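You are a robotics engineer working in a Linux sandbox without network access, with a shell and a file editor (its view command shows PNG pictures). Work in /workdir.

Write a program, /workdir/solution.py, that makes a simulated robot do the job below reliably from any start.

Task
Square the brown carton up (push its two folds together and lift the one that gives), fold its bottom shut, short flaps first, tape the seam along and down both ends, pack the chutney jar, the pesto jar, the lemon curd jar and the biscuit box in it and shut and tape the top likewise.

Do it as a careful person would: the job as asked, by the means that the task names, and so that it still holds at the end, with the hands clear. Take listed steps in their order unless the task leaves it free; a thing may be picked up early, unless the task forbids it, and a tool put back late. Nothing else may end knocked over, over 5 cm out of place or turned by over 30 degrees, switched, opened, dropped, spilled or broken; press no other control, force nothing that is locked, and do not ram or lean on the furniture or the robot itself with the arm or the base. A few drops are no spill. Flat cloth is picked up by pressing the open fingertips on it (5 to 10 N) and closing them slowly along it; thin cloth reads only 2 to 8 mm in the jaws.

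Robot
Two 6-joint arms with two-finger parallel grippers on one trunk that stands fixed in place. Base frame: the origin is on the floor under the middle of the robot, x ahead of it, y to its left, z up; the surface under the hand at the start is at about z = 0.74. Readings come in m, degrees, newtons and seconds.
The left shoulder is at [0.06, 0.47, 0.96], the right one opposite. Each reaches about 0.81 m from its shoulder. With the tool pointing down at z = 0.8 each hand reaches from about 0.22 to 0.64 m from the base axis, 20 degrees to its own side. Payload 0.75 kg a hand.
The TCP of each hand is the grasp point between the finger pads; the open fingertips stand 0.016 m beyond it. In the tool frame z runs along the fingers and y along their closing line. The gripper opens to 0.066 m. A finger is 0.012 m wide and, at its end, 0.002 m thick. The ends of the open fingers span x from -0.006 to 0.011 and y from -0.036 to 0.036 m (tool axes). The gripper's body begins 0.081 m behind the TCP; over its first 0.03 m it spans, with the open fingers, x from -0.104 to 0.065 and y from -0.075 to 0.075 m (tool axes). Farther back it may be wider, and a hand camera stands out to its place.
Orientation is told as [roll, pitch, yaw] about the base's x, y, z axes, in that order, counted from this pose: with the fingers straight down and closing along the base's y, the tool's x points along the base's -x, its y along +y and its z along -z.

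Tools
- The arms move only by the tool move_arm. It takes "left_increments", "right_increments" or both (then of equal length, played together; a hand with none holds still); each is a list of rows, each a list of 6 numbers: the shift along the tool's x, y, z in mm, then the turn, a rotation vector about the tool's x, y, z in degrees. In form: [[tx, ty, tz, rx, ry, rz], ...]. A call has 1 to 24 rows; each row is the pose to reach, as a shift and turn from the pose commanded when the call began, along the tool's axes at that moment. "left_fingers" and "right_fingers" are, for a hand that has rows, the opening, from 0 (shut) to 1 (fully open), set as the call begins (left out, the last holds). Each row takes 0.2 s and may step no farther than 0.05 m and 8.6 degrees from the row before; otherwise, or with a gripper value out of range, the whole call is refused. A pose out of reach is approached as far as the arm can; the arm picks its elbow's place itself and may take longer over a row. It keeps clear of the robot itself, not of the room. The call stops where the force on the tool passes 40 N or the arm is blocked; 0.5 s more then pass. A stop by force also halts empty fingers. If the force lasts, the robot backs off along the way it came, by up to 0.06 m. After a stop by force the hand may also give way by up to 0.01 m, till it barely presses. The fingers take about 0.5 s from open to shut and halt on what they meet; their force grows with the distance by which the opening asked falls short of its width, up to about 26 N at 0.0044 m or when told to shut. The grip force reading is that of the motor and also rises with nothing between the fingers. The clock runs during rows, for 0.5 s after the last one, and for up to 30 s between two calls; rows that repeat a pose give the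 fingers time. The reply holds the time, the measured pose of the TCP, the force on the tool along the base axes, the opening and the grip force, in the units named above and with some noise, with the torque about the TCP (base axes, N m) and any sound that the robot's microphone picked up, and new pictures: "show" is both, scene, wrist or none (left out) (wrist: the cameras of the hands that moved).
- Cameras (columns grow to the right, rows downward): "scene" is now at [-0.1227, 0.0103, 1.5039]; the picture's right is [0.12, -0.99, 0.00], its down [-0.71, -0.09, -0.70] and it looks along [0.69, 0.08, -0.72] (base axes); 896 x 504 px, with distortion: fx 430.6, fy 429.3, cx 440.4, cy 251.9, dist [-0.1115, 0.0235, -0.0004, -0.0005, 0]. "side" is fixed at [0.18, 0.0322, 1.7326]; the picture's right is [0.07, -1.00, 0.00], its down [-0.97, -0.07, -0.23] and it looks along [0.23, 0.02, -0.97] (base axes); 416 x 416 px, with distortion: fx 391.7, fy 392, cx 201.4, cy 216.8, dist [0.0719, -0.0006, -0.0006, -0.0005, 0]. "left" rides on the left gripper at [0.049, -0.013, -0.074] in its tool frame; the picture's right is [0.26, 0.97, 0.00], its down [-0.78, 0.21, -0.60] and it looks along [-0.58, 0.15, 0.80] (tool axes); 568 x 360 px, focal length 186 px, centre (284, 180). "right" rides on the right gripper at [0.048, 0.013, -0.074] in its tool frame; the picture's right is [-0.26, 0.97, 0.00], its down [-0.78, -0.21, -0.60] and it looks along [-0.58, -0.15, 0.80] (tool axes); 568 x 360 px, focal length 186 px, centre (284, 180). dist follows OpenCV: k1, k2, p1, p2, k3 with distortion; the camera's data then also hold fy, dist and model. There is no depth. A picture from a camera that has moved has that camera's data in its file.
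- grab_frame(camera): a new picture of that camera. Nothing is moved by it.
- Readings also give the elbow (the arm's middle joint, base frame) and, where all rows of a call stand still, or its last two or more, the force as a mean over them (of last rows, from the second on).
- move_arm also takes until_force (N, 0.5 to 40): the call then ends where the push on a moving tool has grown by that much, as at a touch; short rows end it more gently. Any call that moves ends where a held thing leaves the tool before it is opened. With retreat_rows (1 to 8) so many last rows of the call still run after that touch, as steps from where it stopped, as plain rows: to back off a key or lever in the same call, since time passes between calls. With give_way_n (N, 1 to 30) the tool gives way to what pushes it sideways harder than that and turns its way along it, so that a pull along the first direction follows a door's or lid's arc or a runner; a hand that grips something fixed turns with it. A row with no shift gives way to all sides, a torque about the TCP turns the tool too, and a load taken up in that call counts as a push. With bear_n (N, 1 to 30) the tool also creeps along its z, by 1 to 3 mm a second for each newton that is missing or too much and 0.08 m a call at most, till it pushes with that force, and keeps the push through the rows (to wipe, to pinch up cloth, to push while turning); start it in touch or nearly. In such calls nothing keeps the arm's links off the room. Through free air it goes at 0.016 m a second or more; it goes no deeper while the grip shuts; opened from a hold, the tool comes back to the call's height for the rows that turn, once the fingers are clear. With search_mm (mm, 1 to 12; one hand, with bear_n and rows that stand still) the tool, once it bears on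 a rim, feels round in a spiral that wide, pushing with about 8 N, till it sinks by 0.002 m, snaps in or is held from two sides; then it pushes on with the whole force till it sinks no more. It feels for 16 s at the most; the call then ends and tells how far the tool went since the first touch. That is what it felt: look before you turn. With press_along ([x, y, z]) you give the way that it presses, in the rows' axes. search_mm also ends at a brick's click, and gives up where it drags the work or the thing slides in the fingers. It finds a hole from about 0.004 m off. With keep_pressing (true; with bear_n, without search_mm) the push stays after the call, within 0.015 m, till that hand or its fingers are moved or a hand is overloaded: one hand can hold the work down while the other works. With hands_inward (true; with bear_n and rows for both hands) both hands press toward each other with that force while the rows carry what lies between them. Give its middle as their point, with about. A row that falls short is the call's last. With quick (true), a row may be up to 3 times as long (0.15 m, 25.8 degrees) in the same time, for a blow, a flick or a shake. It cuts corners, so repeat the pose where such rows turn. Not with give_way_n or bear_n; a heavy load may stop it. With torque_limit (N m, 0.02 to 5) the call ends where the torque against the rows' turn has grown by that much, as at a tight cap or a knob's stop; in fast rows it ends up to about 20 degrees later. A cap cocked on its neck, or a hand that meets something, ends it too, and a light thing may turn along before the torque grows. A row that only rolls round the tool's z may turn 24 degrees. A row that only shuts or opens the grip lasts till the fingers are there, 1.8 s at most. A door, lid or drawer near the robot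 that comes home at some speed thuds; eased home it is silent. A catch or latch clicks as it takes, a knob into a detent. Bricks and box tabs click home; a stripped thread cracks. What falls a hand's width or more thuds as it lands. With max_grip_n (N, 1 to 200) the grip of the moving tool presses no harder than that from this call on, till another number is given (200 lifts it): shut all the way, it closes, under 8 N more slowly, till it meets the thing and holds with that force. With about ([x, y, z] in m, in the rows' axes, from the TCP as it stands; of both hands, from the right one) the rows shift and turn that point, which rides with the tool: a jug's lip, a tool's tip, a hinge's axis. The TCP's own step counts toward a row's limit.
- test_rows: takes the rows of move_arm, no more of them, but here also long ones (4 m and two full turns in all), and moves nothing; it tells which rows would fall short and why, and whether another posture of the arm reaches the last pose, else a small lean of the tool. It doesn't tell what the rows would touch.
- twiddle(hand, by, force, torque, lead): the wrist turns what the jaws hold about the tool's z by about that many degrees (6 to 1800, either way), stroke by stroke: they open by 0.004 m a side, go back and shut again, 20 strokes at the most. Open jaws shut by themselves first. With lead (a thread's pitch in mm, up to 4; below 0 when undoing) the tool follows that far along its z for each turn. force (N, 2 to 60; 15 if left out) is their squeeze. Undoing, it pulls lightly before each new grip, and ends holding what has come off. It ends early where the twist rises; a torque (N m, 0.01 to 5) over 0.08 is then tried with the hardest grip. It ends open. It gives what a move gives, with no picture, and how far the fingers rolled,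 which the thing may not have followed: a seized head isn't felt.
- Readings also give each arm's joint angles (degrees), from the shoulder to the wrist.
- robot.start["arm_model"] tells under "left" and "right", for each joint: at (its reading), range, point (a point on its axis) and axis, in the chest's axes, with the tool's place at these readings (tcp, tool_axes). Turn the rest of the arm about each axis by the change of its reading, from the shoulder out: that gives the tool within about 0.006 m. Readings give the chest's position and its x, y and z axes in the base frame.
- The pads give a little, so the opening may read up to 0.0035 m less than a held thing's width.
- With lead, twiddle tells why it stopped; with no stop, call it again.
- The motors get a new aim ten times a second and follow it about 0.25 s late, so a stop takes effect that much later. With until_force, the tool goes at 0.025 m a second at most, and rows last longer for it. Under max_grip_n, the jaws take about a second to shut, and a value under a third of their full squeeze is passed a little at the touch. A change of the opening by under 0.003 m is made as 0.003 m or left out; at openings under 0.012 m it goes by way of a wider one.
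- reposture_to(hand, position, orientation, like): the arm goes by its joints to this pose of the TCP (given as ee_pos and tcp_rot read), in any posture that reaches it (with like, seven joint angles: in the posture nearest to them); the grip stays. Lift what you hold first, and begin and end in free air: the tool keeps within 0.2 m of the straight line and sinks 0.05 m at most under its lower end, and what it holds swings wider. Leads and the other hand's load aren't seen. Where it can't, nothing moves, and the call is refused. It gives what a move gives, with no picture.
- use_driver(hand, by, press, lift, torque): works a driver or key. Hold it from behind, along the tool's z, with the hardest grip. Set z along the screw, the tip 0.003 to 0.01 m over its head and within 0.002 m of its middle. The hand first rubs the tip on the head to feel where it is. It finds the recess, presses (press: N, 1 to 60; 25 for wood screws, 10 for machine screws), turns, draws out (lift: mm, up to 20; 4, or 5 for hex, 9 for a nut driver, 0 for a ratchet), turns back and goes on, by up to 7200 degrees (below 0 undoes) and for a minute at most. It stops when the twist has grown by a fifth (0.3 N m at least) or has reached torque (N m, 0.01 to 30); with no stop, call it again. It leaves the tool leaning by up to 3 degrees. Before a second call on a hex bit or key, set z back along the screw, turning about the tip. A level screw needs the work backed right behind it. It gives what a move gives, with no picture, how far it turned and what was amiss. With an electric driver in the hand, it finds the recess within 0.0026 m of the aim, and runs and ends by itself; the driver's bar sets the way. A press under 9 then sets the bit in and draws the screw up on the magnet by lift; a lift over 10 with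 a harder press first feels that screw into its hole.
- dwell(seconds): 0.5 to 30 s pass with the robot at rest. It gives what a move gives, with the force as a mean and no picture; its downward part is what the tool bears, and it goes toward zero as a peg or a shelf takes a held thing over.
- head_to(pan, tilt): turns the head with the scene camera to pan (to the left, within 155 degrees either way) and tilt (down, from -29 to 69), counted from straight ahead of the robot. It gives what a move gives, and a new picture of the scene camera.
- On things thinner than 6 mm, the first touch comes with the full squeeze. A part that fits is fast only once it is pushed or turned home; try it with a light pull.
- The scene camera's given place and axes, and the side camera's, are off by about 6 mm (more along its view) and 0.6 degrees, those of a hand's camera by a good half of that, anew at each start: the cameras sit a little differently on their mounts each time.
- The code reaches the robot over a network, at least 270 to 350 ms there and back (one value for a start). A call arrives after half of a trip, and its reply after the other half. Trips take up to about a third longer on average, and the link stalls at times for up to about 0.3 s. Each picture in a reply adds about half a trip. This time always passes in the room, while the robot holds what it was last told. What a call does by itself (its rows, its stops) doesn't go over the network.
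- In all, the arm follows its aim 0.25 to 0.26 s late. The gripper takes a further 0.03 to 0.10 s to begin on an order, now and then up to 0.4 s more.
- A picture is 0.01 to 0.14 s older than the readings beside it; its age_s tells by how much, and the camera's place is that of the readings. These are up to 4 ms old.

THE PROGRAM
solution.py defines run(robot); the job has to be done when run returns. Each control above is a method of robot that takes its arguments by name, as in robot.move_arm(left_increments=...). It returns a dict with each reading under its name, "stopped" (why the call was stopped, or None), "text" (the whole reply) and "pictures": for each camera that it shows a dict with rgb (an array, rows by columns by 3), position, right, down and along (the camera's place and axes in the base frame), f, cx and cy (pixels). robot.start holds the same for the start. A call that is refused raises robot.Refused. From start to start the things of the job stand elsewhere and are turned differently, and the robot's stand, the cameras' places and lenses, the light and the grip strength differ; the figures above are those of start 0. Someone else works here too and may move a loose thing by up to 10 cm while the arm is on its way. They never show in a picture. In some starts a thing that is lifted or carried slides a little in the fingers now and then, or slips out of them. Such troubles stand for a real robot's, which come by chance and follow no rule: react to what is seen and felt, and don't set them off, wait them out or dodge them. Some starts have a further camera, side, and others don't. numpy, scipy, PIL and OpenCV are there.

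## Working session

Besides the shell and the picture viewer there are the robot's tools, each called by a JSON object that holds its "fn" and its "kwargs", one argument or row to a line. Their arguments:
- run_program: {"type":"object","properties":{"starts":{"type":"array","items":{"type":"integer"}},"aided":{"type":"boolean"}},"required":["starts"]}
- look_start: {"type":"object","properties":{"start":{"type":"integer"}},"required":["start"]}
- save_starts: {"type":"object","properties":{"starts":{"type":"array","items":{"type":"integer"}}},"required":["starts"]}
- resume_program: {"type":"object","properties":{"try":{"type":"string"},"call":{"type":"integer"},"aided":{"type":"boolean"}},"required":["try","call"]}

Start 0 reads:
time_s: 0.0
left_ee_pos: [0.3365, 0.2481, 1.0865]
left_tcp_rot: [0.5, 0.6, -0.1]
left_wrist_force: [-0.6, -0.3, -0.5]
left_moment: [-0.01, 0.0, -0.01]
left_finger_gap: 0.0659
left_gripper_force: 0.2
left_joint angles: [38.7, -0.2, 0.0, 85.2, 0.0, 95.9, 38.6]
left_elbow: [0.106, 0.4331, 1.26]
right_ee_pos: [0.3408, -0.09, 1.0049]
right_tcp_rot: [-0.8, 0.5, 0.3]
right_wrist_force: [0.0, 0.0, 0.6]
right_moment: [-0.05, 0.0, 0.02]
right_finger_gap: 0.0659
right_gripper_force: 0.1
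right_joint angles: [53.6, 23.9, 0.0, 67.2, 0.0, 89.9, 53.2]
right_elbow: [0.1641, -0.3291, 1.2099]
chest position: [0.0, -0.0001, 0.9602]
chest axes: [[1.0, 0.0, 0.0], [0.0, 1.0, 0.0], [0.0, 0.0, 1.0]]
head pan, tilt: [7.0, 45.7]
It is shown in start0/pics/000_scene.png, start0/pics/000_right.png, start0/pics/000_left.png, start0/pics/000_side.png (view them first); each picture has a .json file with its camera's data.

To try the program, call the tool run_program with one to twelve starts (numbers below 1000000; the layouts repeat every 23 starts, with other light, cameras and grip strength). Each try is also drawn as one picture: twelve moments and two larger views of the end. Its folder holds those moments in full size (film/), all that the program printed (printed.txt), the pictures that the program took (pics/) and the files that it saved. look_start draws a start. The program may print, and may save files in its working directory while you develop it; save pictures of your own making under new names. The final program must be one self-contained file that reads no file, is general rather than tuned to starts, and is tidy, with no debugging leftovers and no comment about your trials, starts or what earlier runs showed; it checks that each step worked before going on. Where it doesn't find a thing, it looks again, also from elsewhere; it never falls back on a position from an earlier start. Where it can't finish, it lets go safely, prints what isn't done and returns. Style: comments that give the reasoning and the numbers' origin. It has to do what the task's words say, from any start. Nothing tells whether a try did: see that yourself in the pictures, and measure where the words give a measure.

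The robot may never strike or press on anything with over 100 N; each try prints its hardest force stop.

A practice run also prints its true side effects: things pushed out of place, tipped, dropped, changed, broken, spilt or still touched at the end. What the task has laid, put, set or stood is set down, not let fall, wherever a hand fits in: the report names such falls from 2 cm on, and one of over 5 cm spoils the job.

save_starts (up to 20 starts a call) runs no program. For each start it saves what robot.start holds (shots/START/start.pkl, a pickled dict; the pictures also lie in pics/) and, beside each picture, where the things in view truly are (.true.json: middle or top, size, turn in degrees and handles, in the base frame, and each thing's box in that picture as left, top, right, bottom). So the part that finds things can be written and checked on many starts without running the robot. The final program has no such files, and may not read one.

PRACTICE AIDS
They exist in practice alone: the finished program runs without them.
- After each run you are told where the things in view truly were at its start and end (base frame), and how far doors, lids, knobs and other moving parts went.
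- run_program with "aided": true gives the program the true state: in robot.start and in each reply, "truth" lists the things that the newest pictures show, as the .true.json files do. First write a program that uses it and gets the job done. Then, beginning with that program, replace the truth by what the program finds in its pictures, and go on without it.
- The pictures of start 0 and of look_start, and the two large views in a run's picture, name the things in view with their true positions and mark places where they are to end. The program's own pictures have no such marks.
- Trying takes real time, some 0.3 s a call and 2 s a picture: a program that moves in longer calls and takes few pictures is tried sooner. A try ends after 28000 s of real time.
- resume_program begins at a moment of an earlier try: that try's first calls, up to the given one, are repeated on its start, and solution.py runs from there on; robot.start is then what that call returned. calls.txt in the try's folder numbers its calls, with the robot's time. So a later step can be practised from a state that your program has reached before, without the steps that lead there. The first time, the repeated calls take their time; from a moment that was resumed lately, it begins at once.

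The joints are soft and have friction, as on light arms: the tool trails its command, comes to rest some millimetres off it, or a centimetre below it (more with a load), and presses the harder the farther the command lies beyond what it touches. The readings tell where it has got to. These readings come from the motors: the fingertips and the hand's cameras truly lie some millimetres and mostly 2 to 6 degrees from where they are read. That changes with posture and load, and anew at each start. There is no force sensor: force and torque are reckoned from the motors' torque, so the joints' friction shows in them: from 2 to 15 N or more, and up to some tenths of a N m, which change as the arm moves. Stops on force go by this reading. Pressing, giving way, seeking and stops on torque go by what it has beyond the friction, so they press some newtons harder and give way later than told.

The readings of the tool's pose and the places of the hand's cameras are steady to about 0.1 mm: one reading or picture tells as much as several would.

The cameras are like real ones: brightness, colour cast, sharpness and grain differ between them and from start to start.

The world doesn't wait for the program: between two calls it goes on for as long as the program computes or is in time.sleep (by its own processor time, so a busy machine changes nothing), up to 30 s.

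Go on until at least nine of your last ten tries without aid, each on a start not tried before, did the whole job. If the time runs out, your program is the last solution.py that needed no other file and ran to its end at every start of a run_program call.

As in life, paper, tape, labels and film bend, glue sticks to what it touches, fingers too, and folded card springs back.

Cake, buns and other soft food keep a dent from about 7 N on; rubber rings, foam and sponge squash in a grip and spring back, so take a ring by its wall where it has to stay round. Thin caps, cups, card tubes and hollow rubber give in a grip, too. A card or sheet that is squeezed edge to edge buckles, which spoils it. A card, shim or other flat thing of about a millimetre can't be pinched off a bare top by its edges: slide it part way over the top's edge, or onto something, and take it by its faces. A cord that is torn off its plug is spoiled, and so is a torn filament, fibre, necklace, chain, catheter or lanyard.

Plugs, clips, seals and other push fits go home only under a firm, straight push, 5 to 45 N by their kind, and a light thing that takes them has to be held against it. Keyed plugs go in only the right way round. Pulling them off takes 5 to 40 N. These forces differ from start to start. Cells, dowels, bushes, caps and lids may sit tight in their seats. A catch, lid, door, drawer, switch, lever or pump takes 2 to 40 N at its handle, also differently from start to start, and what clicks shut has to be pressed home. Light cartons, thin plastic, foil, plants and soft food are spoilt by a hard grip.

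```bash
cd /workdir; ls -laR . | head -50; nproc; free -g; python3 -V; python3 -c "import cv2, scipy, numpy; print(cv2.__version__, scipy.__version__, numpy.__version__)"
```

```text
.:
total 16
drwxr-xr-x  4 agent agent 4096 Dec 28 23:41 .
drwxr-xr-x 22 root  root  4096 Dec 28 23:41 ..
drwxr-xr-x  2 agent agent 4096 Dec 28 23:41 pics
drwxr-xr-x  3 agent agent 4096 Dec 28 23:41 start0

./pics:
total 8
drwxr-xr-x 2 agent agent 4096 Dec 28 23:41 .
drwxr-xr-x 4 agent agent 4096 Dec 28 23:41 ..

./start0:
total 12
drwxr-xr-x 3 agent agent 4096 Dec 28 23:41 .
drwxr-xr-x 4 agent agent 4096 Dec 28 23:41 ..
drwxr-xr-x 2 agent agent 4096 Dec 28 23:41 pics

./start0/pics:
total 1428
drwxr-xr-x 2 agent agent   4096 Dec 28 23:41 .
drwxr-xr-x 3 agent agent   4096 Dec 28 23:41 ..
-rw-r--r-- 1 agent agent    197 Jan  1  1970 000_left.json
-rw-r--r-- 1 agent agent 295820 Jan  1  1970 000_left.png
-rw-r--r-- 1 agent agent    201 Jan  1  1970 000_right.json
-rw-r--r-- 1 agent agent 281939 Jan  1  1970 000_right.png
-rw-r--r-- 1 agent agent    278 Jan  1  1970 000_scene.json
-rw-r--r-- 1 agent agent 615375 Jan  1  1970 000_scene.png
-rw-r--r-- 1 agent agent    275 Jan  1  1970 000_side.json
-rw-r--r-- 1 agent agent 237458 Jan  1  1970 000_side.png
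2
               total        used        free      shared  buff/cache   available
Mem:               3           0           3           0           0           3
Swap:              0           0           0
Python 3.13.15
4.12.0 1.16.1 2.3.5
```

View /workdir/start0/pics/000_scene.png

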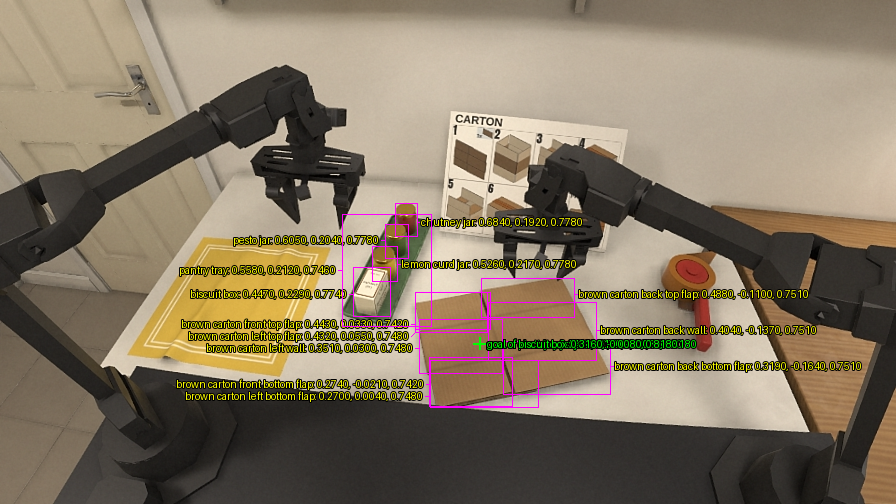

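View /workdir/start0/pics/000_side.png

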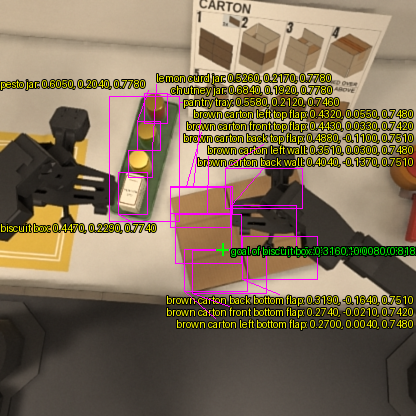

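View /workdir/start0/pics/000_left.png

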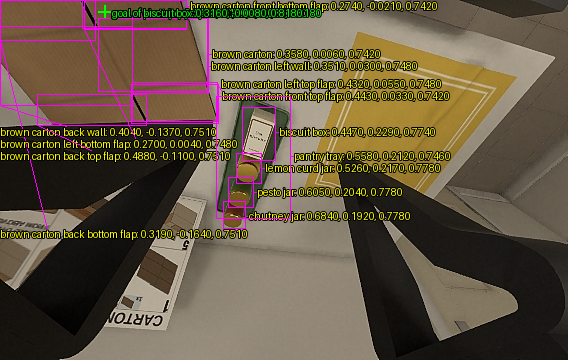

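View /workdir/start0/pics/000_right.png

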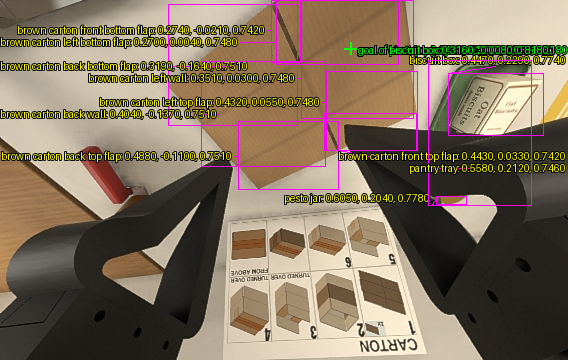

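{"fn": "save_starts", "kwargs": {
  "starts": [0,1,2,3,4,5,6,7,8,9,10,11]
}}

```text
shots/0: start.pkl, pics/000_scene.true.json, pics/000_right.true.json, pics/000_left.true.json, pics/000_side.true.json
shots/1: start.pkl, pics/000_scene.true.json, pics/000_right.true.json, pics/000_left.true.json, pics/000_side.true.json
shots/2: start.pkl, pics/000_scene.true.json, pics/000_right.true.json, pics/000_left.true.json, pics/000_side.true.json
shots/3: start.pkl, pics/000_scene.true.json, pics/000_right.true.json, pics/000_left.true.json, pics/000_side.true.json
shots/4: start.pkl, pics/000_scene.true.json, pics/000_right.true.json, pics/000_left.true.json, pics/000_side.true.json
shots/5: start.pkl, pics/000_scene.true.json, pics/000_right.true.json, pics/000_left.true.json, pics/000_side.true.json
shots/6: start.pkl, pics/000_scene.true.json, pics/000_right.true.json, pics/000_left.true.json, pics/000_side.true.json
shots/7: start.pkl, pics/000_scene.true.json, pics/000_right.true.json, pics/000_left.true.json, pics/000_side.true.json
shots/8: start.pkl, pics/000_scene.true.json, pics/000_right.true.json, pics/000_left.true.json, pics/000_side.true.json
shots/9: start.pkl, pics/000_scene.true.json, pics/000_right.true.json, pics/000_left.true.json, pics/000_side.true.json
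shots/10: start.pkl, pics/000_scene.true.json, pics/000_right.true.json, pics/000_left.true.json, pics/000_side.true.json
shots/11: start.pkl, pics/000_scene.true.json, pics/000_right.true.json, pics/000_left.true.json, pics/000_side.true.json
```

```bash
cd /workdir; cat start0/pics/*.json; ls -R . | head -60
```

```text
{"position": [0.288, 0.2343, 1.1611], "right": [-0.2543, 0.9671, 0.0122], "down": [0.7826, 0.1984, 0.5901], "along": [0.5682, 0.1596, -0.8072], "f": 186.2, "cx": 284.0, "cy": 180.0, "age_s": 0.049}{"position": [0.2919, -0.0752, 1.0791], "right": [0.2513, 0.9678, -0.0145], "down": [0.7827, -0.1944, 0.5913], "along": [0.5695, -0.1599, -0.8063], "f": 186.2, "cx": 284.0, "cy": 180.0, "age_s": 0.049}{"position": [-0.1227, 0.0103, 1.5039], "right": [0.1215, -0.9926, 0.0], "down": [-0.7098, -0.0869, -0.699], "along": [0.6938, 0.0849, -0.7151], "f": 430.6, "cx": 440.4, "cy": 251.9, "fy": 429.3, "dist": [-0.1115, 0.0235, -0.0004, -0.0005, 0], "model": "radial", "age_s": 0.051}{"position": [0.18, 0.0322, 1.7326], "right": [0.071, -0.9975, 0.0], "down": [-0.9716, -0.0692, -0.2261], "along": [0.2256, 0.0161, -0.9741], "f": 391.7, "cx": 201.4, "cy": 216.8, "fy": 392.0, "dist": [0.0719, -0.0006, -0.0006, -0.0005, 0], "model": "radial", "age_s": 0.091}.:
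pics
shots
start0

./pics:

./shots:
0
1
10
11
2
3
4
5
6
7
8
9

./shots/0:
pics
start.pkl

./shots/0/pics:
000_left.json
000_left.png
000_left.true.json
000_right.json
000_right.png
000_right.true.json
000_scene.json
000_scene.png
000_scene.true.json
000_side.json
000_side.png
000_side.true.json

./shots/1:
pics
start.pkl

./shots/1/pics:
000_left.json
000_left.png
000_left.true.json
000_right.json
000_right.png
000_right.true.json
000_scene.json
000_scene.png
000_scene.true.json
000_side.json
000_side.png
000_side.true.json

./shots/10:
pics
start.pkl
```

```bash
cd /workdir; cat shots/0/pics/000_scene.true.json | python3 -m json.tool | tr -d ' \n' | sed 's/},/},\n/g'; echo; python3 -c "
import pickle
d=pickle.load(open('shots/0/start.pkl','rb'))
for k,v in d.items():
    if k=='pictures':
        for c,p in v.items(): print(c,{a:(b if a!='rgb' else b.shape) for a,b in p.items()})
    else: print(k,':',v)
"
```

```text
{"time_s":0.0,"things":[{"name":"browncarton","centre":[0.358,0.006,0.742],"size":[0.2,0.101,0.004],"yaw":-72.0,"tilt":0,"foot_top_z":[0.74,0.743]},
{"name":"chutneyjar","centre":[0.684,0.192,0.778],"size":[0.052,0.052,0.069],"yaw":73.0,"tilt":0,"foot_top_z":[0.744,0.813],"box":[395,203,417,236]},
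{"name":"browncartoninside","top":[0.316,-0.008,0.818],"size":[0.188,0.138],"yaw":-72.0},
{"name":"pestojar","centre":[0.605,0.204,0.778],"size":[0.052,0.052,0.069],"yaw":82.0,"tilt":0,"foot_top_z":[0.744,0.813],"box":[385,224,408,258]},
{"name":"lemoncurdjar","centre":[0.526,0.217,0.778],"size":[0.052,0.052,0.069],"yaw":91.0,"tilt":0,"foot_top_z":[0.744,0.813],"box":[372,246,397,281]},
{"name":"biscuitbox","centre":[0.447,0.229,0.774],"size":[0.045,0.085,0.06],"yaw":81.0,"tilt":0,"foot_top_z":[0.744,0.804],"box":[353,267,390,316]},
{"name":"browncartonbackbottomflap","centre":[0.319,-0.164,0.751],"handles":[[0.3,-0.204,0.751]],"moves":"turns","axis":[0.3,-0.95,0.0],"pivot":[0.355,-0.153,0.751],"now":0.0,"shut_open":[90.0,0.0],"box":[503,341,610,394]},
{"name":"browncartonbackwall","centre":[0.404,-0.137,0.751],"moves":"turns","axis":[-0.95,-0.3,0.0],"pivot":[0.434,-0.232,0.749],"now":178.0,"shut_open":[90.0,0.0],"box":[488,302,596,360]},
{"name":"browncartonfrontbottomflap","centre":[0.274,-0.021,0.742],"handles":[[0.235,0.001,0.742]],"moves":"turns","axis":[-0.3,0.95,0.0],"pivot":[0.31,-0.01,0.742],"now":0.0,"shut_open":[90.0,0.0],"box":[430,360,538,407]},
{"name":"browncartonleftbottomflap","centre":[0.27,0.004,0.748],"handles":[[0.249,-0.028,0.749]],"moves":"turns","axis":[0.3,-0.95,0.03],"pivot":[0.306,0.015,0.748],"now":0.0,"shut_open":[90.0,0.0],"box":[429,357,512,406]},
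{"name":"browncartonleftwall","centre":[0.351,0.03,0.748],"moves":"turns","axis":[-0.95,-0.3,0.0],"pivot":[0.373,-0.042,0.749],"now":2.0,"shut_open":[90.0,0.0],"box":[419,319,502,373]},
{"name":"browncartonbacktopflap","centre":[0.488,-0.11,0.751],"handles":[[0.517,-0.101,0.751]],"moves":"turns","axis":[-0.3,0.95,0.0],"pivot":[0.452,-0.122,0.751],"now":0.0,"shut_open":[90.0,0.0],"box":[481,278,574,317]},
{"name":"browncartonfronttopflap","centre":[0.443,0.033,0.742],"handles":[[0.471,0.042,0.742]],"moves":"turns","axis":[0.3,-0.95,0.0],"pivot":[0.406,0.021,0.742],"now":0.0,"shut_open":[90.0,0.0],"box":[415,292,490,329]},
{"name":"browncartonlefttopflap","centre":[0.432,0.055,0.748],"handles":[[0.46,0.064,0.748]],"moves":"turns","axis":[-0.3,0.95,-0.03],"pivot":[0.395,0.044,0.748],"now":0.0,"shut_open":[90.0,0.0],"box":[415,292,487,332]},
{"name":"pantrytray","centre":[0.558,0.212,0.746],"size":[0.11,0.34,0.012],"yaw":81.0,"tilt":0,"foot_top_z":[0.74,0.752],"box":[342,214,431,326]}]}
stopped : None
text : time_s: 0.0
left_ee_pos: [0.3365, 0.2481, 1.0865]
left_tcp_rot: [0.5, 0.6, -0.1]
left_wrist_force: [-0.6, -0.3, -0.5]
left_moment: [-0.01, 0.0, -0.01]
left_finger_gap: 0.0659
left_gripper_force: 0.2
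left_joint angles: [38.7, -0.2, 0.0, 85.2, 0.0, 95.9, 38.6]
left_elbow: [0.106, 0.4331, 1.26]
right_ee_pos: [0.3408, -0.09, 1.0049]
right_tcp_rot: [-0.8, 0.5, 0.3]
right_wrist_force: [0.0, 0.0, 0.6]
right_moment: [-0.05, 0.0, 0.02]
right_finger_gap: 0.0659
right_gripper_force: 0.1
right_joint angles: [53.6, 23.9, 0.0, 67.2, 0.0, 89.9, 53.2]
right_elbow: [0.1641, -0.3291, 1.2099]
chest position: [0.0, -0.0001, 0.9602]
chest axes: [[1.0, 0.0, 0.0], [0.0, 1.0, 0.0], [0.0, 0.0, 1.0]]
head pan, tilt: [7.0, 45.7]
time_s : 0.0
left_ee_pos : [0.3365, 0.2481, 1.0865]
left_tcp_rot : [0.5, 0.6, -0.1]
left_wrist_force : [-0.6, -0.3, -0.5]
left_moment : [-0.01, 0.0, -0.01]
left_finger_gap : 0.0659
left_gripper_force : 0.2
left_joint angles : [38.7, -0.2, 0.0, 85.2, 0.0, 95.9, 38.6]
left_elbow : [0.106, 0.4331, 1.26]
right_ee_pos : [0.3408, -0.09, 1.0049]
right_tcp_rot : [-0.8, 0.5, 0.3]
right_wrist_force : [0.0, 0.0, 0.6]
right_moment : [-0.05, 0.0, 0.02]
right_finger_gap : 0.0659
right_gripper_force : 0.1
right_joint angles : [53.6, 23.9, 0.0, 67.2, 0.0, 89.9, 53.2]
right_elbow : [0.1641, -0.3291, 1.2099]
chest position : [0.0, -0.0001, 0.9602]
chest axes : [[1.0, 0.0, 0.0], [0.0, 1.0, 0.0], [0.0, 0.0, 1.0]]
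head pan, tilt : [7.0, 45.7]
scene {'position': array([-0.1227,  0.0103,  1.5039]), 'right': array([ 0.1215, -0.9926,  0.    ]), 'down': array([-0.7098, -0.0869, -0.699 ]), 'along': array([ 0.6938,  0.0849, -0.7151]), 'f': 430.6, 'cx': 440.4, 'cy': 251.9, 'fy': 429.3, 'dist': array([-0.1115,  0.0235, -0.0004, -0.0005,  0.    ]), 'model': 'radial', 'age_s': 0.051, 'rgb': (504, 896, 3)}
right {'position': array([ 0.2919, -0.0752,  1.0791]), 'right': array([ 0.2513,  0.9678, -0.0145]), 'down': array([ 0.7827, -0.1944,  0.5913]), 'along': array([ 0.5695, -0.1599, -0.8063]), 'f': 186.2, 'cx': 284.0, 'cy': 180.0, 'age_s': 0.049, 'rgb': (360, 568, 3)}
left {'position': array([0.288 , 0.2343, 1.1611]), 'right': array([-0.2543,  0.9671,  0.0122]), 'down': array([0.7826, 0.1984, 0.5901]), 'along': array([ 0.5682,  0.1596, -0.8072]), 'f': 186.2, 'cx': 284.0, 'cy': 180.0, 'age_s': 0.049, 'rgb': (360, 568, 3)}
side {'position': array([0.18  , 0.0322, 1.7326]), 'right': array([ 0.071 , -0.9975,  0.    ]), 'down': array([-0.9716, -0.0692, -0.2261]), 'along': array([ 0.2256,  0.0161, -0.9741]), 'f': 391.7, 'cx': 201.4, 'cy': 216.8, 'fy': 392.0, 'dist': array([ 0.0719, -0.0006, -0.0006, -0.0005,  0.    ]), 'model': 'radial', 'age_s': 0.091, 'rgb': (416, 416, 3)}
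arm_model : {'left': {'at': [38.74, -0.18, 0.0, 85.15, 0.02, 95.86, 38.6], 'range': [[-175.0, 175.0], [-104.0, 70.0], [0.0, 0.0], [2.0, 178.0], [-175.0, 175.0], [-105.0, 126.0], [-175.0, 175.0]], 'point': [[0.06, 0.47, -0.048], [0.06, 0.47, 0.0], [0.06, 0.47, 0.0], [0.1057, 0.4333, 0.3002], [0.2611, 0.3086, 0.3177], [0.3388, 0.2463, 0.3265], [0.3376, 0.2472, 0.2217]], 'axis': [[0.0, 0.0, -1.0], [0.6258, 0.78, 0.0], [0.0, 0.0, 0.0], [0.6258, 0.78, 0.0], [-0.777, 0.6234, -0.0876], [0.6258, 0.78, -0.0004], [0.0116, -0.0088, 0.9999]], 'slides': [False, False, False, False, False, False, False], 'tcp': [0.3366, 0.2481, 0.1267], 'tool_axes': [[-0.9999, 0.0016, 0.0109], [0.0017, 1.0, 0.0088], [-0.0108, 0.0088, -0.9999]]}, 'right': {'at': [53.55, 23.86, 0.0, 67.22, 0.02, 89.88, 53.23], 'range': [[-175.0, 175.0], [-104.0, 70.0], [0.0, 0.0], [2.0, 178.0], [-175.0, 175.0], [-105.0, 126.0], [-175.0, 175.0]], 'point': [[0.06, -0.47, -0.0481], [0.06, -0.47, 0.0], [0.06, -0.47, 0.0], [0.1645, -0.3286, 0.2503], [0.2833, -0.1677, 0.2465], [0.3427, -0.0873, 0.2446], [0.3416, -0.0887, 0.1399]], 'axis': [[0.0, 0.0, 1.0], [-0.8044, 0.5941, 0.0], [0.0, 0.0, 0.0], [-0.8044, 0.5941, 0.0], [0.594, 0.8042, -0.0189], [-0.8044, 0.5941, 0.0003], [-0.0102, -0.0133, -0.9999]], 'slides': [False, False, False, False, False, False, False], 'tcp': [0.3407, -0.09, 0.0449], 'tool_axes': [[-0.9999, -0.0048, 0.0095], [-0.0049, 0.9999, -0.0133], [-0.0094, -0.0133, -0.9999]]}}
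```

{"fn": "save_starts", "kwargs": {
  "starts": [12,13,14,15,16,17,18,19,20,21,22]
}}

```text
shots/12: start.pkl, pics/000_scene.true.json, pics/000_right.true.json, pics/000_left.true.json, pics/000_side.true.json
shots/13: start.pkl, pics/000_scene.true.json, pics/000_right.true.json, pics/000_left.true.json, pics/000_side.true.json
shots/14: start.pkl, pics/000_scene.true.json, pics/000_right.true.json, pics/000_left.true.json, pics/000_side.true.json
shots/15: start.pkl, pics/000_scene.true.json, pics/000_right.true.json, pics/000_left.true.json, pics/000_side.true.json
shots/16: start.pkl, pics/000_scene.true.json, pics/000_right.true.json, pics/000_left.true.json, pics/000_side.true.json
shots/17: start.pkl, pics/000_scene.true.json, pics/000_right.true.json, pics/000_left.true.json, pics/000_side.true.json
shots/18: start.pkl, pics/000_scene.true.json, pics/000_right.true.json, pics/000_left.true.json, pics/000_side.true.json
shots/19: start.pkl, pics/000_scene.true.json, pics/000_right.true.json, pics/000_left.true.json, pics/000_side.true.json
shots/20: start.pkl, pics/000_scene.true.json, pics/000_right.true.json, pics/000_left.true.json, pics/000_side.true.json
shots/21: start.pkl, pics/000_scene.true.json, pics/000_right.true.json, pics/000_left.true.json, pics/000_side.true.json
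shots/22: start.pkl, pics/000_scene.true.json, pics/000_right.true.json, pics/000_left.true.json, pics/000_side.true.json
```

View /workdir/shots/0/pics/000_scene.png

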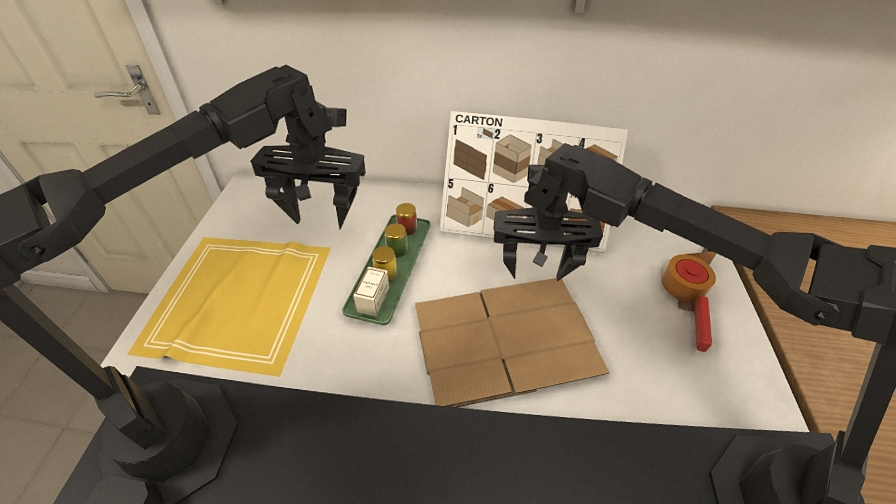

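```bash
cd /workdir; mkdir -p v; python3 -c "
from PIL import Image, ImageDraw
for k,rng in enumerate([range(1,7),range(7,13),range(13,19),range(19,23)]):
    W=Image.new('RGB',(896*2,504*3))
    for i,s in enumerate(rng):
        im=Image.open(f'shots/{s}/pics/000_scene.png').convert('RGB'); ImageDraw.Draw(im).text((5,5),str(s),fill=(255,0,0))
        W.paste(im,((i%2)*896,(i//2)*504))
    W.save(f'v/all{k}.png')
"
python3 -c "
import json
for s in range(23):
    T={}
    for c in ['left','right','side','scene']:
        try:
            for t in json.load(open(f'/workdir/shots/{s}/pics/000_{c}.true.json'))['things']: T[t['name']]=t
        except Exception as e: print('no',c)
    print(s)
    for n,t in T.items():
        if 'size' in t: print('   ',n,t.get('centre',t.get('top')),t['size'],t.get('yaw'))
" | head -120
```

```text
0
    brown carton [0.358, 0.006, 0.742] [0.2, 0.101, 0.004] -72.0
    chutney jar [0.684, 0.192, 0.778] [0.052, 0.052, 0.069] 73.0
    brown carton inside [0.316, -0.008, 0.818] [0.188, 0.138] -72.0
    pesto jar [0.605, 0.204, 0.778] [0.052, 0.052, 0.069] 82.0
    lemon curd jar [0.526, 0.217, 0.778] [0.052, 0.052, 0.069] 91.0
    biscuit box [0.447, 0.229, 0.774] [0.045, 0.085, 0.06] 81.0
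    pantry tray [0.558, 0.212, 0.746] [0.11, 0.34, 0.012] 81.0
1
    brown carton [0.42, -0.156, 0.742] [0.2, 0.101, 0.004] -81.0
    chutney jar [0.479, 0.147, 0.778] [0.052, 0.052, 0.069] -77.0
    brown carton inside [0.376, -0.163, 0.818] [0.188, 0.138] -81.0
    pesto jar [0.554, 0.175, 0.778] [0.052, 0.052, 0.069] -68.0
    lemon curd jar [0.629, 0.203, 0.778] [0.052, 0.052, 0.069] -59.0
    biscuit box [0.704, 0.232, 0.774] [0.045, 0.085, 0.06] -69.0
    pantry tray [0.599, 0.192, 0.746] [0.11, 0.34, 0.012] -69.0
2
    brown carton [0.429, -0.182, 0.742] [0.2, 0.101, 0.004] -73.0
    chutney jar [0.392, 0.156, 0.778] [0.052, 0.052, 0.069] -81.0
    brown carton inside [0.386, -0.195, 0.818] [0.188, 0.138] -73.0
    pesto jar [0.468, 0.179, 0.778] [0.052, 0.052, 0.069] -72.0
    lemon curd jar [0.545, 0.202, 0.778] [0.052, 0.052, 0.069] -63.0
    biscuit box [0.622, 0.225, 0.774] [0.045, 0.085, 0.06] -73.0
    pantry tray [0.514, 0.193, 0.746] [0.11, 0.34, 0.012] -73.0
3
    brown carton [0.434, -0.184, 0.742] [0.2, 0.101, 0.004] -57.0
    chutney jar [0.54, 0.041, 0.778] [0.052, 0.052, 0.069] 55.0
    brown carton inside [0.397, -0.208, 0.818] [0.188, 0.138] -57.0
    pesto jar [0.469, 0.077, 0.778] [0.052, 0.052, 0.069] 64.0
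    lemon curd jar [0.397, 0.114, 0.778] [0.052, 0.052, 0.069] 73.0
    biscuit box [0.326, 0.15, 0.774] [0.045, 0.085, 0.06] 63.0
    pantry tray [0.426, 0.099, 0.746] [0.11, 0.34, 0.012] 63.0
4
    chutney jar [0.547, 0.175, 0.778] [0.052, 0.052, 0.069] 80.0
    brown carton inside [0.461, -0.113, 0.818] [0.188, 0.138] -112.0
    pesto jar [0.467, 0.177, 0.778] [0.052, 0.052, 0.069] 89.0
    lemon curd jar [0.387, 0.18, 0.778] [0.052, 0.052, 0.069] 98.0
    biscuit box [0.307, 0.183, 0.774] [0.045, 0.085, 0.06] 88.0
    pantry tray [0.419, 0.179, 0.746] [0.11, 0.34, 0.012] 88.0
5
    brown carton [0.365, -0.046, 0.742] [0.2, 0.101, 0.004] -101.0
    chutney jar [0.648, 0.282, 0.778] [0.052, 0.052, 0.069] 98.0
    brown carton inside [0.322, -0.037, 0.818] [0.188, 0.138] -101.0
    pesto jar [0.571, 0.26, 0.778] [0.052, 0.052, 0.069] 107.0
    lemon curd jar [0.494, 0.237, 0.778] [0.052, 0.052, 0.069] 116.0
    biscuit box [0.418, 0.215, 0.774] [0.045, 0.085, 0.06] 106.0
    pantry tray [0.525, 0.246, 0.746] [0.11, 0.34, 0.012] 106.0
6
    brown carton [0.491, -0.075, 0.742] [0.2, 0.101, 0.004] -82.0
    chutney jar [0.434, 0.15, 0.778] [0.052, 0.052, 0.069] -102.0
    brown carton inside [0.447, -0.081, 0.818] [0.188, 0.138] -82.0
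    pesto jar [0.514, 0.145, 0.778] [0.052, 0.052, 0.069] -93.0
    lemon curd jar [0.594, 0.14, 0.778] [0.052, 0.052, 0.069] -84.0
    biscuit box [0.674, 0.135, 0.774] [0.045, 0.085, 0.06] -94.0
    pantry tray [0.562, 0.142, 0.746] [0.11, 0.34, 0.012] -94.0
7
    chutney jar [0.46, 0.131, 0.778] [0.052, 0.052, 0.069] -90.0
    brown carton inside [0.426, -0.19, 0.818] [0.188, 0.138] -85.0
    pesto jar [0.539, 0.142, 0.778] [0.052, 0.052, 0.069] -81.0
    lemon curd jar [0.619, 0.154, 0.778] [0.052, 0.052, 0.069] -72.0
    biscuit box [0.698, 0.165, 0.774] [0.045, 0.085, 0.06] -82.0
8
    brown carton [0.437, -0.096, 0.742] [0.2, 0.101, 0.004] -58.0
    chutney jar [0.369, 0.169, 0.778] [0.052, 0.052, 0.069] -85.0
    brown carton inside [0.399, -0.12, 0.818] [0.188, 0.138] -58.0
    pesto jar [0.447, 0.188, 0.778] [0.052, 0.052, 0.069] -76.0
    lemon curd jar [0.525, 0.206, 0.778] [0.052, 0.052, 0.069] -67.0
    biscuit box [0.603, 0.224, 0.774] [0.045, 0.085, 0.06] -77.0
9
    chutney jar [0.39, 0.106, 0.778] [0.052, 0.052, 0.069] -92.0
    brown carton inside [0.483, -0.125, 0.818] [0.188, 0.138] -117.0
    pesto jar [0.469, 0.115, 0.778] [0.052, 0.052, 0.069] -83.0
    lemon curd jar [0.549, 0.123, 0.778] [0.052, 0.052, 0.069] -74.0
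    biscuit box [0.628, 0.132, 0.774] [0.045, 0.085, 0.06] -84.0
    pantry tray [0.517, 0.12, 0.746] [0.11, 0.34, 0.012] -84.0
10
    brown carton [0.502, -0.125, 0.742] [0.2, 0.101, 0.004] -86.0
    chutney jar [0.419, 0.081, 0.778] [0.052, 0.052, 0.069] -93.0
    brown carton inside [0.458, -0.129, 0.818] [0.188, 0.138] -86.0
    pesto jar [0.498, 0.088, 0.778] [0.052, 0.052, 0.069] -84.0
    lemon curd jar [0.578, 0.096, 0.778] [0.052, 0.052, 0.069] -75.0
    biscuit box [0.658, 0.103, 0.774] [0.045, 0.085, 0.06] -85.0
    pantry tray [0.546, 0.093, 0.746] [0.11, 0.34, 0.012] -85.0
11
    brown carton [0.383, -0.242, 0.742] [0.2, 0.101, 0.004] -79.0
    chutney jar [0.519, 0.029, 0.778] [0.052, 0.052, 0.069] 49.0
    brown carton inside [0.339, -0.25, 0.818] [0.188, 0.138] -79.0
    pesto jar [0.452, 0.073, 0.778] [0.052, 0.052, 0.069] 58.0
    lemon curd jar [0.385, 0.117, 0.778] [0.052, 0.052, 0.069] 67.0
    biscuit box [0.319, 0.161, 0.774] [0.045, 0.085, 0.06] 57.0
    pantry tray [0.412, 0.1, 0.746] [0.11, 0.34, 0.012] 57.0
    leaflet [0.758, -0.175, 0.873] [0.42, 0.193, 0.265] -90.0
12
    chutney jar [0.617, 0.203, 0.778] [0.052, 0.052, 0.069] 83.0
    brown carton inside [0.423, -0.075, 0.818] [0.188, 0.138] -79.0
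    pesto jar [0.537, 0.201, 0.778] [0.052, 0.052, 0.069] 92.0
    lemon curd jar [0.457, 0.2, 0.778] [0.052, 0.052, 0.069] 101.0
    biscuit box [0.377, 0.198, 0.774] [0.045, 0.085, 0.06] 91.0
    pantry tray [0.489, 0.2, 0.746] [0.11, 0.34, 0.012] 91.0
13
    chutney jar [0.603, 0.229, 0.778] [0.052, 0.052, 0.069] 101.0
    brown carton inside [0.394, -0.068, 0.818] [0.188, 0.138] -83.0
    pesto jar [0.528, 0.203, 0.778] [0.052, 0.052, 0.069] 110.0
    lemon curd jar [0.452, 0.178, 0.778] [0.052, 0.052, 0.069] 119.0
    biscuit box [0.376, 0.153, 0.774] [0.045, 0.085, 0.06] 109.0
    pantry tray [0.482, 0.188, 0.746] [0.11, 0.34, 0.012] 109.0
14
    brown carton [0.448, -0.103, 0.742] [0.2, 0.101, 0.004] -62.0
    chutney jar [0.353, 0.166, 0.778] [0.052, 0.052, 0.069] -107.0
    brown carton inside [0.409, -0.124, 0.818] [0.188, 0.138] -62.0
    pesto jar [0.432, 0.153, 0.778] [0.052, 0.052, 0.069] -98.0
    lemon curd jar [0.511, 0.14, 0.778] [0.052, 0.052, 0.069] -89.0
    biscuit box [0.59, 0.127, 0.774] [0.045, 0.085, 0.06] -99.0
    pantry tray [0.479, 0.145, 0.746] [0.11, 0.34, 0.012] -99.0
15
    brown carton [0.475, -0.123, 0.742] [0.2, 0.101, 0.004] -113.0
    chutney jar [0.418, 0.16, 0.778] [0.052, 0.052, 0.069] -97.0
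    brown carton inside [0.434, -0.105, 0.818] [0.188, 0.138] -113.0
    pesto jar [0.498, 0.161, 0.778] [0.052, 0.052, 0.069] -88.0
    lemon curd jar [0.578, 0.162, 0.778] [0.052, 0.052, 0.069] -79.0Exception ignored on flushing sys.stdout:
BrokenPipeError: [Errno 32] Broken pipe
```

View /workdir/v/all0.png

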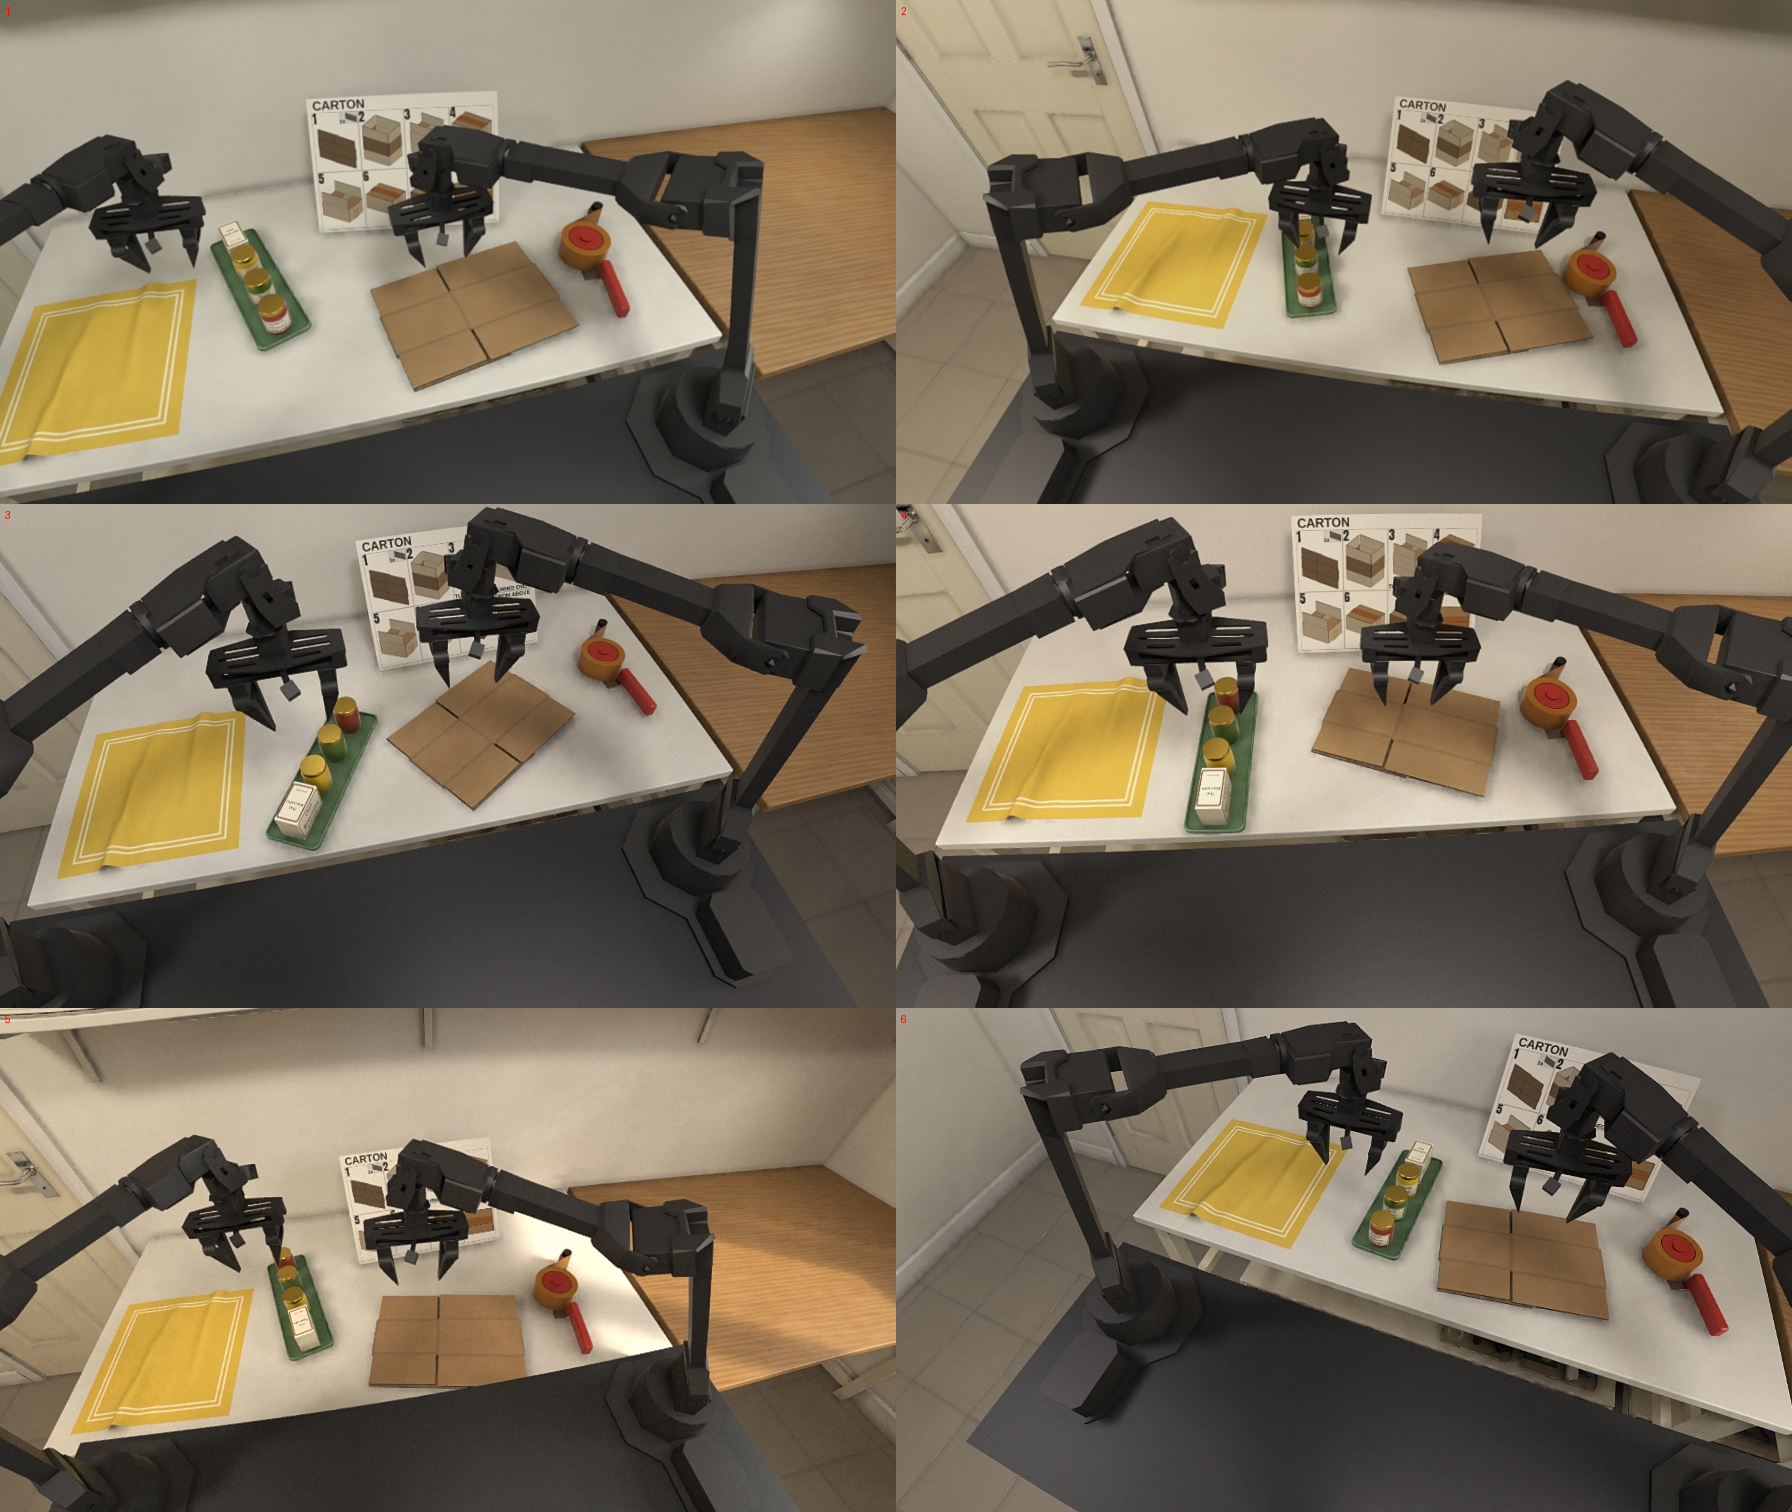

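```bash
cd /workdir; python3 -c "
import json
for s in range(23):
    T={}
    for c in ['left','right','side','scene']:
        try:
            for t in json.load(open(f'/workdir/shots/{s}/pics/000_{c}.true.json'))['things']: T[t['name']]=t
        except Exception as e: print('no',c,end=' ')
    i=T['brown carton inside']
    print(s, i['top'][:2], i['yaw'], i['size'], 'chut',T['chutney jar']['centre'][:2], 'bisc',T.get('biscuit box',{}).get('centre',[0,0])[:2], [ (n,T[n]) for n in T if 'carton' not in n and 'jar' not in n and 'biscuit' not in n and 'tray' not in n])
"
cat > solution.py <<'EOF'
import numpy as np, os, sys
from scipy.spatial.transform import Rotation as Rot
R0=np.diag([-1.,1,-1])
def rot(rpy): return Rot.from_euler('xyz',rpy,degrees=True).as_matrix()@R0
def run(robot):
    print(os.getcwd(), os.listdir('.'), sys.version)
    print([a for a in dir(robot) if not a.startswith('_')])
    s=robot.start
    print(s.get('truth'))
    r=robot.reposture_to(hand='right',position=[0.55,-0.12,0.98],orientation=[0,-50,0])
    print(r['text'])
    r=robot.grab_frame(camera='right'); print(r['text'], r.keys())
    r=robot.reposture_to(hand='right',position=[0.46,-0.40,0.88],orientation=[0,0,0])
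    print(r['text'])
    r=robot.grab_frame(camera='right')
    r=robot.reposture_to(hand='right',position=[0.52,-0.32,0.84],orientation=[0,0,-90])
    print(r['text'])
    r=robot.grab_frame(camera='right')
    r=robot.reposture_to(hand='right',position=[0.3,-0.5,1.1],orientation=[0,0,0])
    r=robot.head_to(pan=-10,tilt=35)
    r=robot.head_to(pan=-40,tilt=45)
    print(r['text'])
EOF
```

```text
0 [0.316, -0.008] -72.0 [0.188, 0.138] chut [0.684, 0.192] bisc [0.447, 0.229] []
1 [0.376, -0.163] -81.0 [0.188, 0.138] chut [0.479, 0.147] bisc [0.704, 0.232] [('yellow napkin', {'name': 'yellow napkin', 'centre': [0.471, 0.499, 0.742], 'corners': [[0.29, 0.673, 0.74], [0.29, 0.324, 0.74], [0.65, 0.323, 0.74], [0.65, 0.677, 0.74]], 'top_z': 0.759, 'own_corners': [[0.65, 0.323, 0.74], [0.65, 0.677, 0.74], [0.29, 0.673, 0.74], [0.29, 0.324, 0.74]], 'lies_open': 1.0, 'box': [-31, 277, 203, 485]})]
2 [0.386, -0.195] -73.0 [0.188, 0.138] chut [0.392, 0.156] bisc [0.622, 0.225] []
3 [0.397, -0.208] -57.0 [0.188, 0.138] chut [0.54, 0.041] bisc [0.326, 0.15] []
4 [0.461, -0.113] -112.0 [0.188, 0.138] chut [0.547, 0.175] bisc [0.307, 0.183] []
5 [0.322, -0.037] -101.0 [0.188, 0.138] chut [0.648, 0.282] bisc [0.418, 0.215] []
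6 [0.447, -0.081] -82.0 [0.188, 0.138] chut [0.434, 0.15] bisc [0.674, 0.135] [('yellow napkin', {'name': 'yellow napkin', 'centre': [0.521, 0.499, 0.742], 'corners': [[0.34, 0.673, 0.74], [0.34, 0.324, 0.74], [0.7, 0.323, 0.74], [0.701, 0.676, 0.74]], 'top_z': 0.759, 'own_corners': [[0.7, 0.323, 0.74], [0.701, 0.676, 0.74], [0.34, 0.673, 0.74], [0.34, 0.324, 0.74]], 'lies_open': 1.0, 'box': [262, 110, 452, 242]})]
7 [0.426, -0.19] -85.0 [0.188, 0.138] chut [0.46, 0.131] bisc [0.698, 0.165] [('yellow napkin', {'name': 'yellow napkin', 'centre': [0.521, 0.449, 0.742], 'corners': [[0.34, 0.623, 0.74], [0.34, 0.274, 0.74], [0.7, 0.273, 0.74], [0.701, 0.626, 0.74]], 'top_z': 0.759, 'own_corners': [[0.7, 0.273, 0.74], [0.701, 0.626, 0.74], [0.34, 0.623, 0.74], [0.34, 0.274, 0.74]], 'lies_open': 1.0, 'box': [99, 282, 293, 429]})]
8 [0.399, -0.12] -58.0 [0.188, 0.138] chut [0.369, 0.169] bisc [0.603, 0.224] [('yellow napkin', {'name': 'yellow napkin', 'centre': [0.471, 0.499, 0.742], 'corners': [[0.29, 0.673, 0.74], [0.29, 0.324, 0.74], [0.65, 0.323, 0.74], [0.651, 0.676, 0.74]], 'top_z': 0.759, 'own_corners': [[0.65, 0.323, 0.74], [0.651, 0.676, 0.74], [0.29, 0.673, 0.74], [0.29, 0.324, 0.74]], 'lies_open': 1.0, 'box': [90, 278, 280, 430]})]
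9 [0.483, -0.125] -117.0 [0.188, 0.138] chut [0.39, 0.106] bisc [0.628, 0.132] [('yellow napkin', {'name': 'yellow napkin', 'centre': [0.521, 0.449, 0.742], 'corners': [[0.34, 0.623, 0.74], [0.34, 0.274, 0.74], [0.7, 0.273, 0.74], [0.701, 0.626, 0.74]], 'top_z': 0.759, 'own_corners': [[0.7, 0.273, 0.74], [0.701, 0.626, 0.74], [0.34, 0.623, 0.74], [0.34, 0.274, 0.74]], 'lies_open': 1.0, 'box': [103, 195, 285, 338]})]
10 [0.458, -0.129] -86.0 [0.188, 0.138] chut [0.419, 0.081] bisc [0.658, 0.103] [('yellow napkin', {'name': 'yellow napkin', 'centre': [0.521, 0.449, 0.742], 'corners': [[0.34, 0.623, 0.74], [0.34, 0.274, 0.74], [0.7, 0.273, 0.74], [0.701, 0.626, 0.74]], 'top_z': 0.759, 'own_corners': [[0.7, 0.273, 0.74], [0.701, 0.626, 0.74], [0.34, 0.623, 0.74], [0.34, 0.274, 0.74]], 'lies_open': 1.0, 'box': [166, 185, 340, 303]})]
11 [0.339, -0.25] -79.0 [0.188, 0.138] chut [0.519, 0.029] bisc [0.319, 0.161] [('leaflet', {'name': 'leaflet', 'centre': [0.758, -0.175, 0.873], 'size': [0.42, 0.193, 0.265], 'yaw': -90.0, 'tilt': 0, 'foot_top_z': [0.74, 1.005], 'box': [314, 69, 520, 230]})]
12 [0.423, -0.075] -79.0 [0.188, 0.138] chut [0.617, 0.203] bisc [0.377, 0.198] []
13 [0.394, -0.068] -83.0 [0.188, 0.138] chut [0.603, 0.229] bisc [0.376, 0.153] []
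14 [0.409, -0.124] -62.0 [0.188, 0.138] chut [0.353, 0.166] bisc [0.59, 0.127] []
15 [0.434, -0.105] -113.0 [0.188, 0.138] chut [0.418, 0.16] bisc [0.658, 0.164] [('yellow napkin', {'name': 'yellow napkin', 'centre': [0.521, 0.549, 0.742], 'corners': [[0.34, 0.723, 0.74], [0.34, 0.374, 0.74], [0.7, 0.373, 0.74], [0.7, 0.727, 0.74]], 'top_z': 0.759, 'own_corners': [[0.7, 0.373, 0.74], [0.7, 0.727, 0.74], [0.34, 0.723, 0.74], [0.34, 0.374, 0.74]], 'lies_open': 1.0, 'box': [157, 177, 329, 289]})]
16 [0.489, -0.097] -125.0 [0.188, 0.138] chut [0.663, 0.129] bisc [0.423, 0.148] [('red tape gun', {'name': 'red tape gun', 'centre': [0.487, -0.469, 0.769], 'size': [0.307, 0.125, 0.058], 'yaw': 12.0, 'tilt': 0, 'foot_top_z': [0.74, 0.798], 'handles': [[0.399, -0.506, 0.769]], 'box': [661, 277, 744, 396]})]
17 [0.364, -0.091] -83.0 [0.188, 0.138] chut [0.359, 0.187] bisc [0.588, 0.117] [('yellow napkin', {'name': 'yellow napkin', 'centre': [0.471, 0.499, 0.742], 'corners': [[0.29, 0.673, 0.74], [0.29, 0.324, 0.74], [0.65, 0.323, 0.74], [0.651, 0.676, 0.74]], 'top_z': 0.759, 'own_corners': [[0.65, 0.323, 0.74], [0.651, 0.676, 0.74], [0.29, 0.673, 0.74], [0.29, 0.324, 0.74]], 'lies_open': 1.0, 'box': [127, 212, 311, 338]})]
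18 [0.513, -0.213] -134.0 [0.188, 0.138] chut [0.614, 0.076] bisc [0.396, 0.177] [('yellow napkin', {'name': 'yellow napkin', 'centre': [0.521, 0.449, 0.742], 'corners': [[0.34, 0.623, 0.74], [0.34, 0.274, 0.74], [0.7, 0.273, 0.74], [0.701, 0.626, 0.74]], 'top_z': 0.759, 'own_corners': [[0.7, 0.273, 0.74], [0.701, 0.626, 0.74], [0.34, 0.623, 0.74], [0.34, 0.274, 0.74]], 'lies_open': 1.0, 'box': [108, 113, 306, 255]})]
19 [0.36, -0.219] -68.0 [0.188, 0.138] chut [0.628, 0.089] bisc [0.404, 0.175] [('yellow napkin', {'name': 'yellow napkin', 'centre': [0.471, 0.499, 0.742], 'corners': [[0.29, 0.673, 0.74], [0.29, 0.324, 0.74], [0.65, 0.323, 0.74], [0.651, 0.676, 0.74]], 'top_z': 0.759, 'own_corners': [[0.65, 0.323, 0.74], [0.651, 0.676, 0.74], [0.29, 0.673, 0.74], [0.29, 0.324, 0.74]], 'lies_open': 1.0, 'box': [-30, 289, 160, 519]}), ('red tape gun', {'name': 'red tape gun', 'centre': [0.545, -0.486, 0.769], 'size': [0.307, 0.125, 0.058], 'yaw': 3.0, 'tilt': 0, 'foot_top_z': [0.74, 0.798], 'handles': [[0.453, -0.508, 0.769]], 'box': [466, 157, 547, 251]})]
20 [0.427, -0.158] -60.0 [0.188, 0.138] chut [0.606, 0.208] bisc [0.374, 0.147] []
21 [0.366, -0.107] -57.0 [0.188, 0.138] chut [0.587, 0.192] bisc [0.347, 0.208] []
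22 [0.454, -0.12] -115.0 [0.188, 0.138] chut [0.396, 0.125] bisc [0.636, 0.136] []
```

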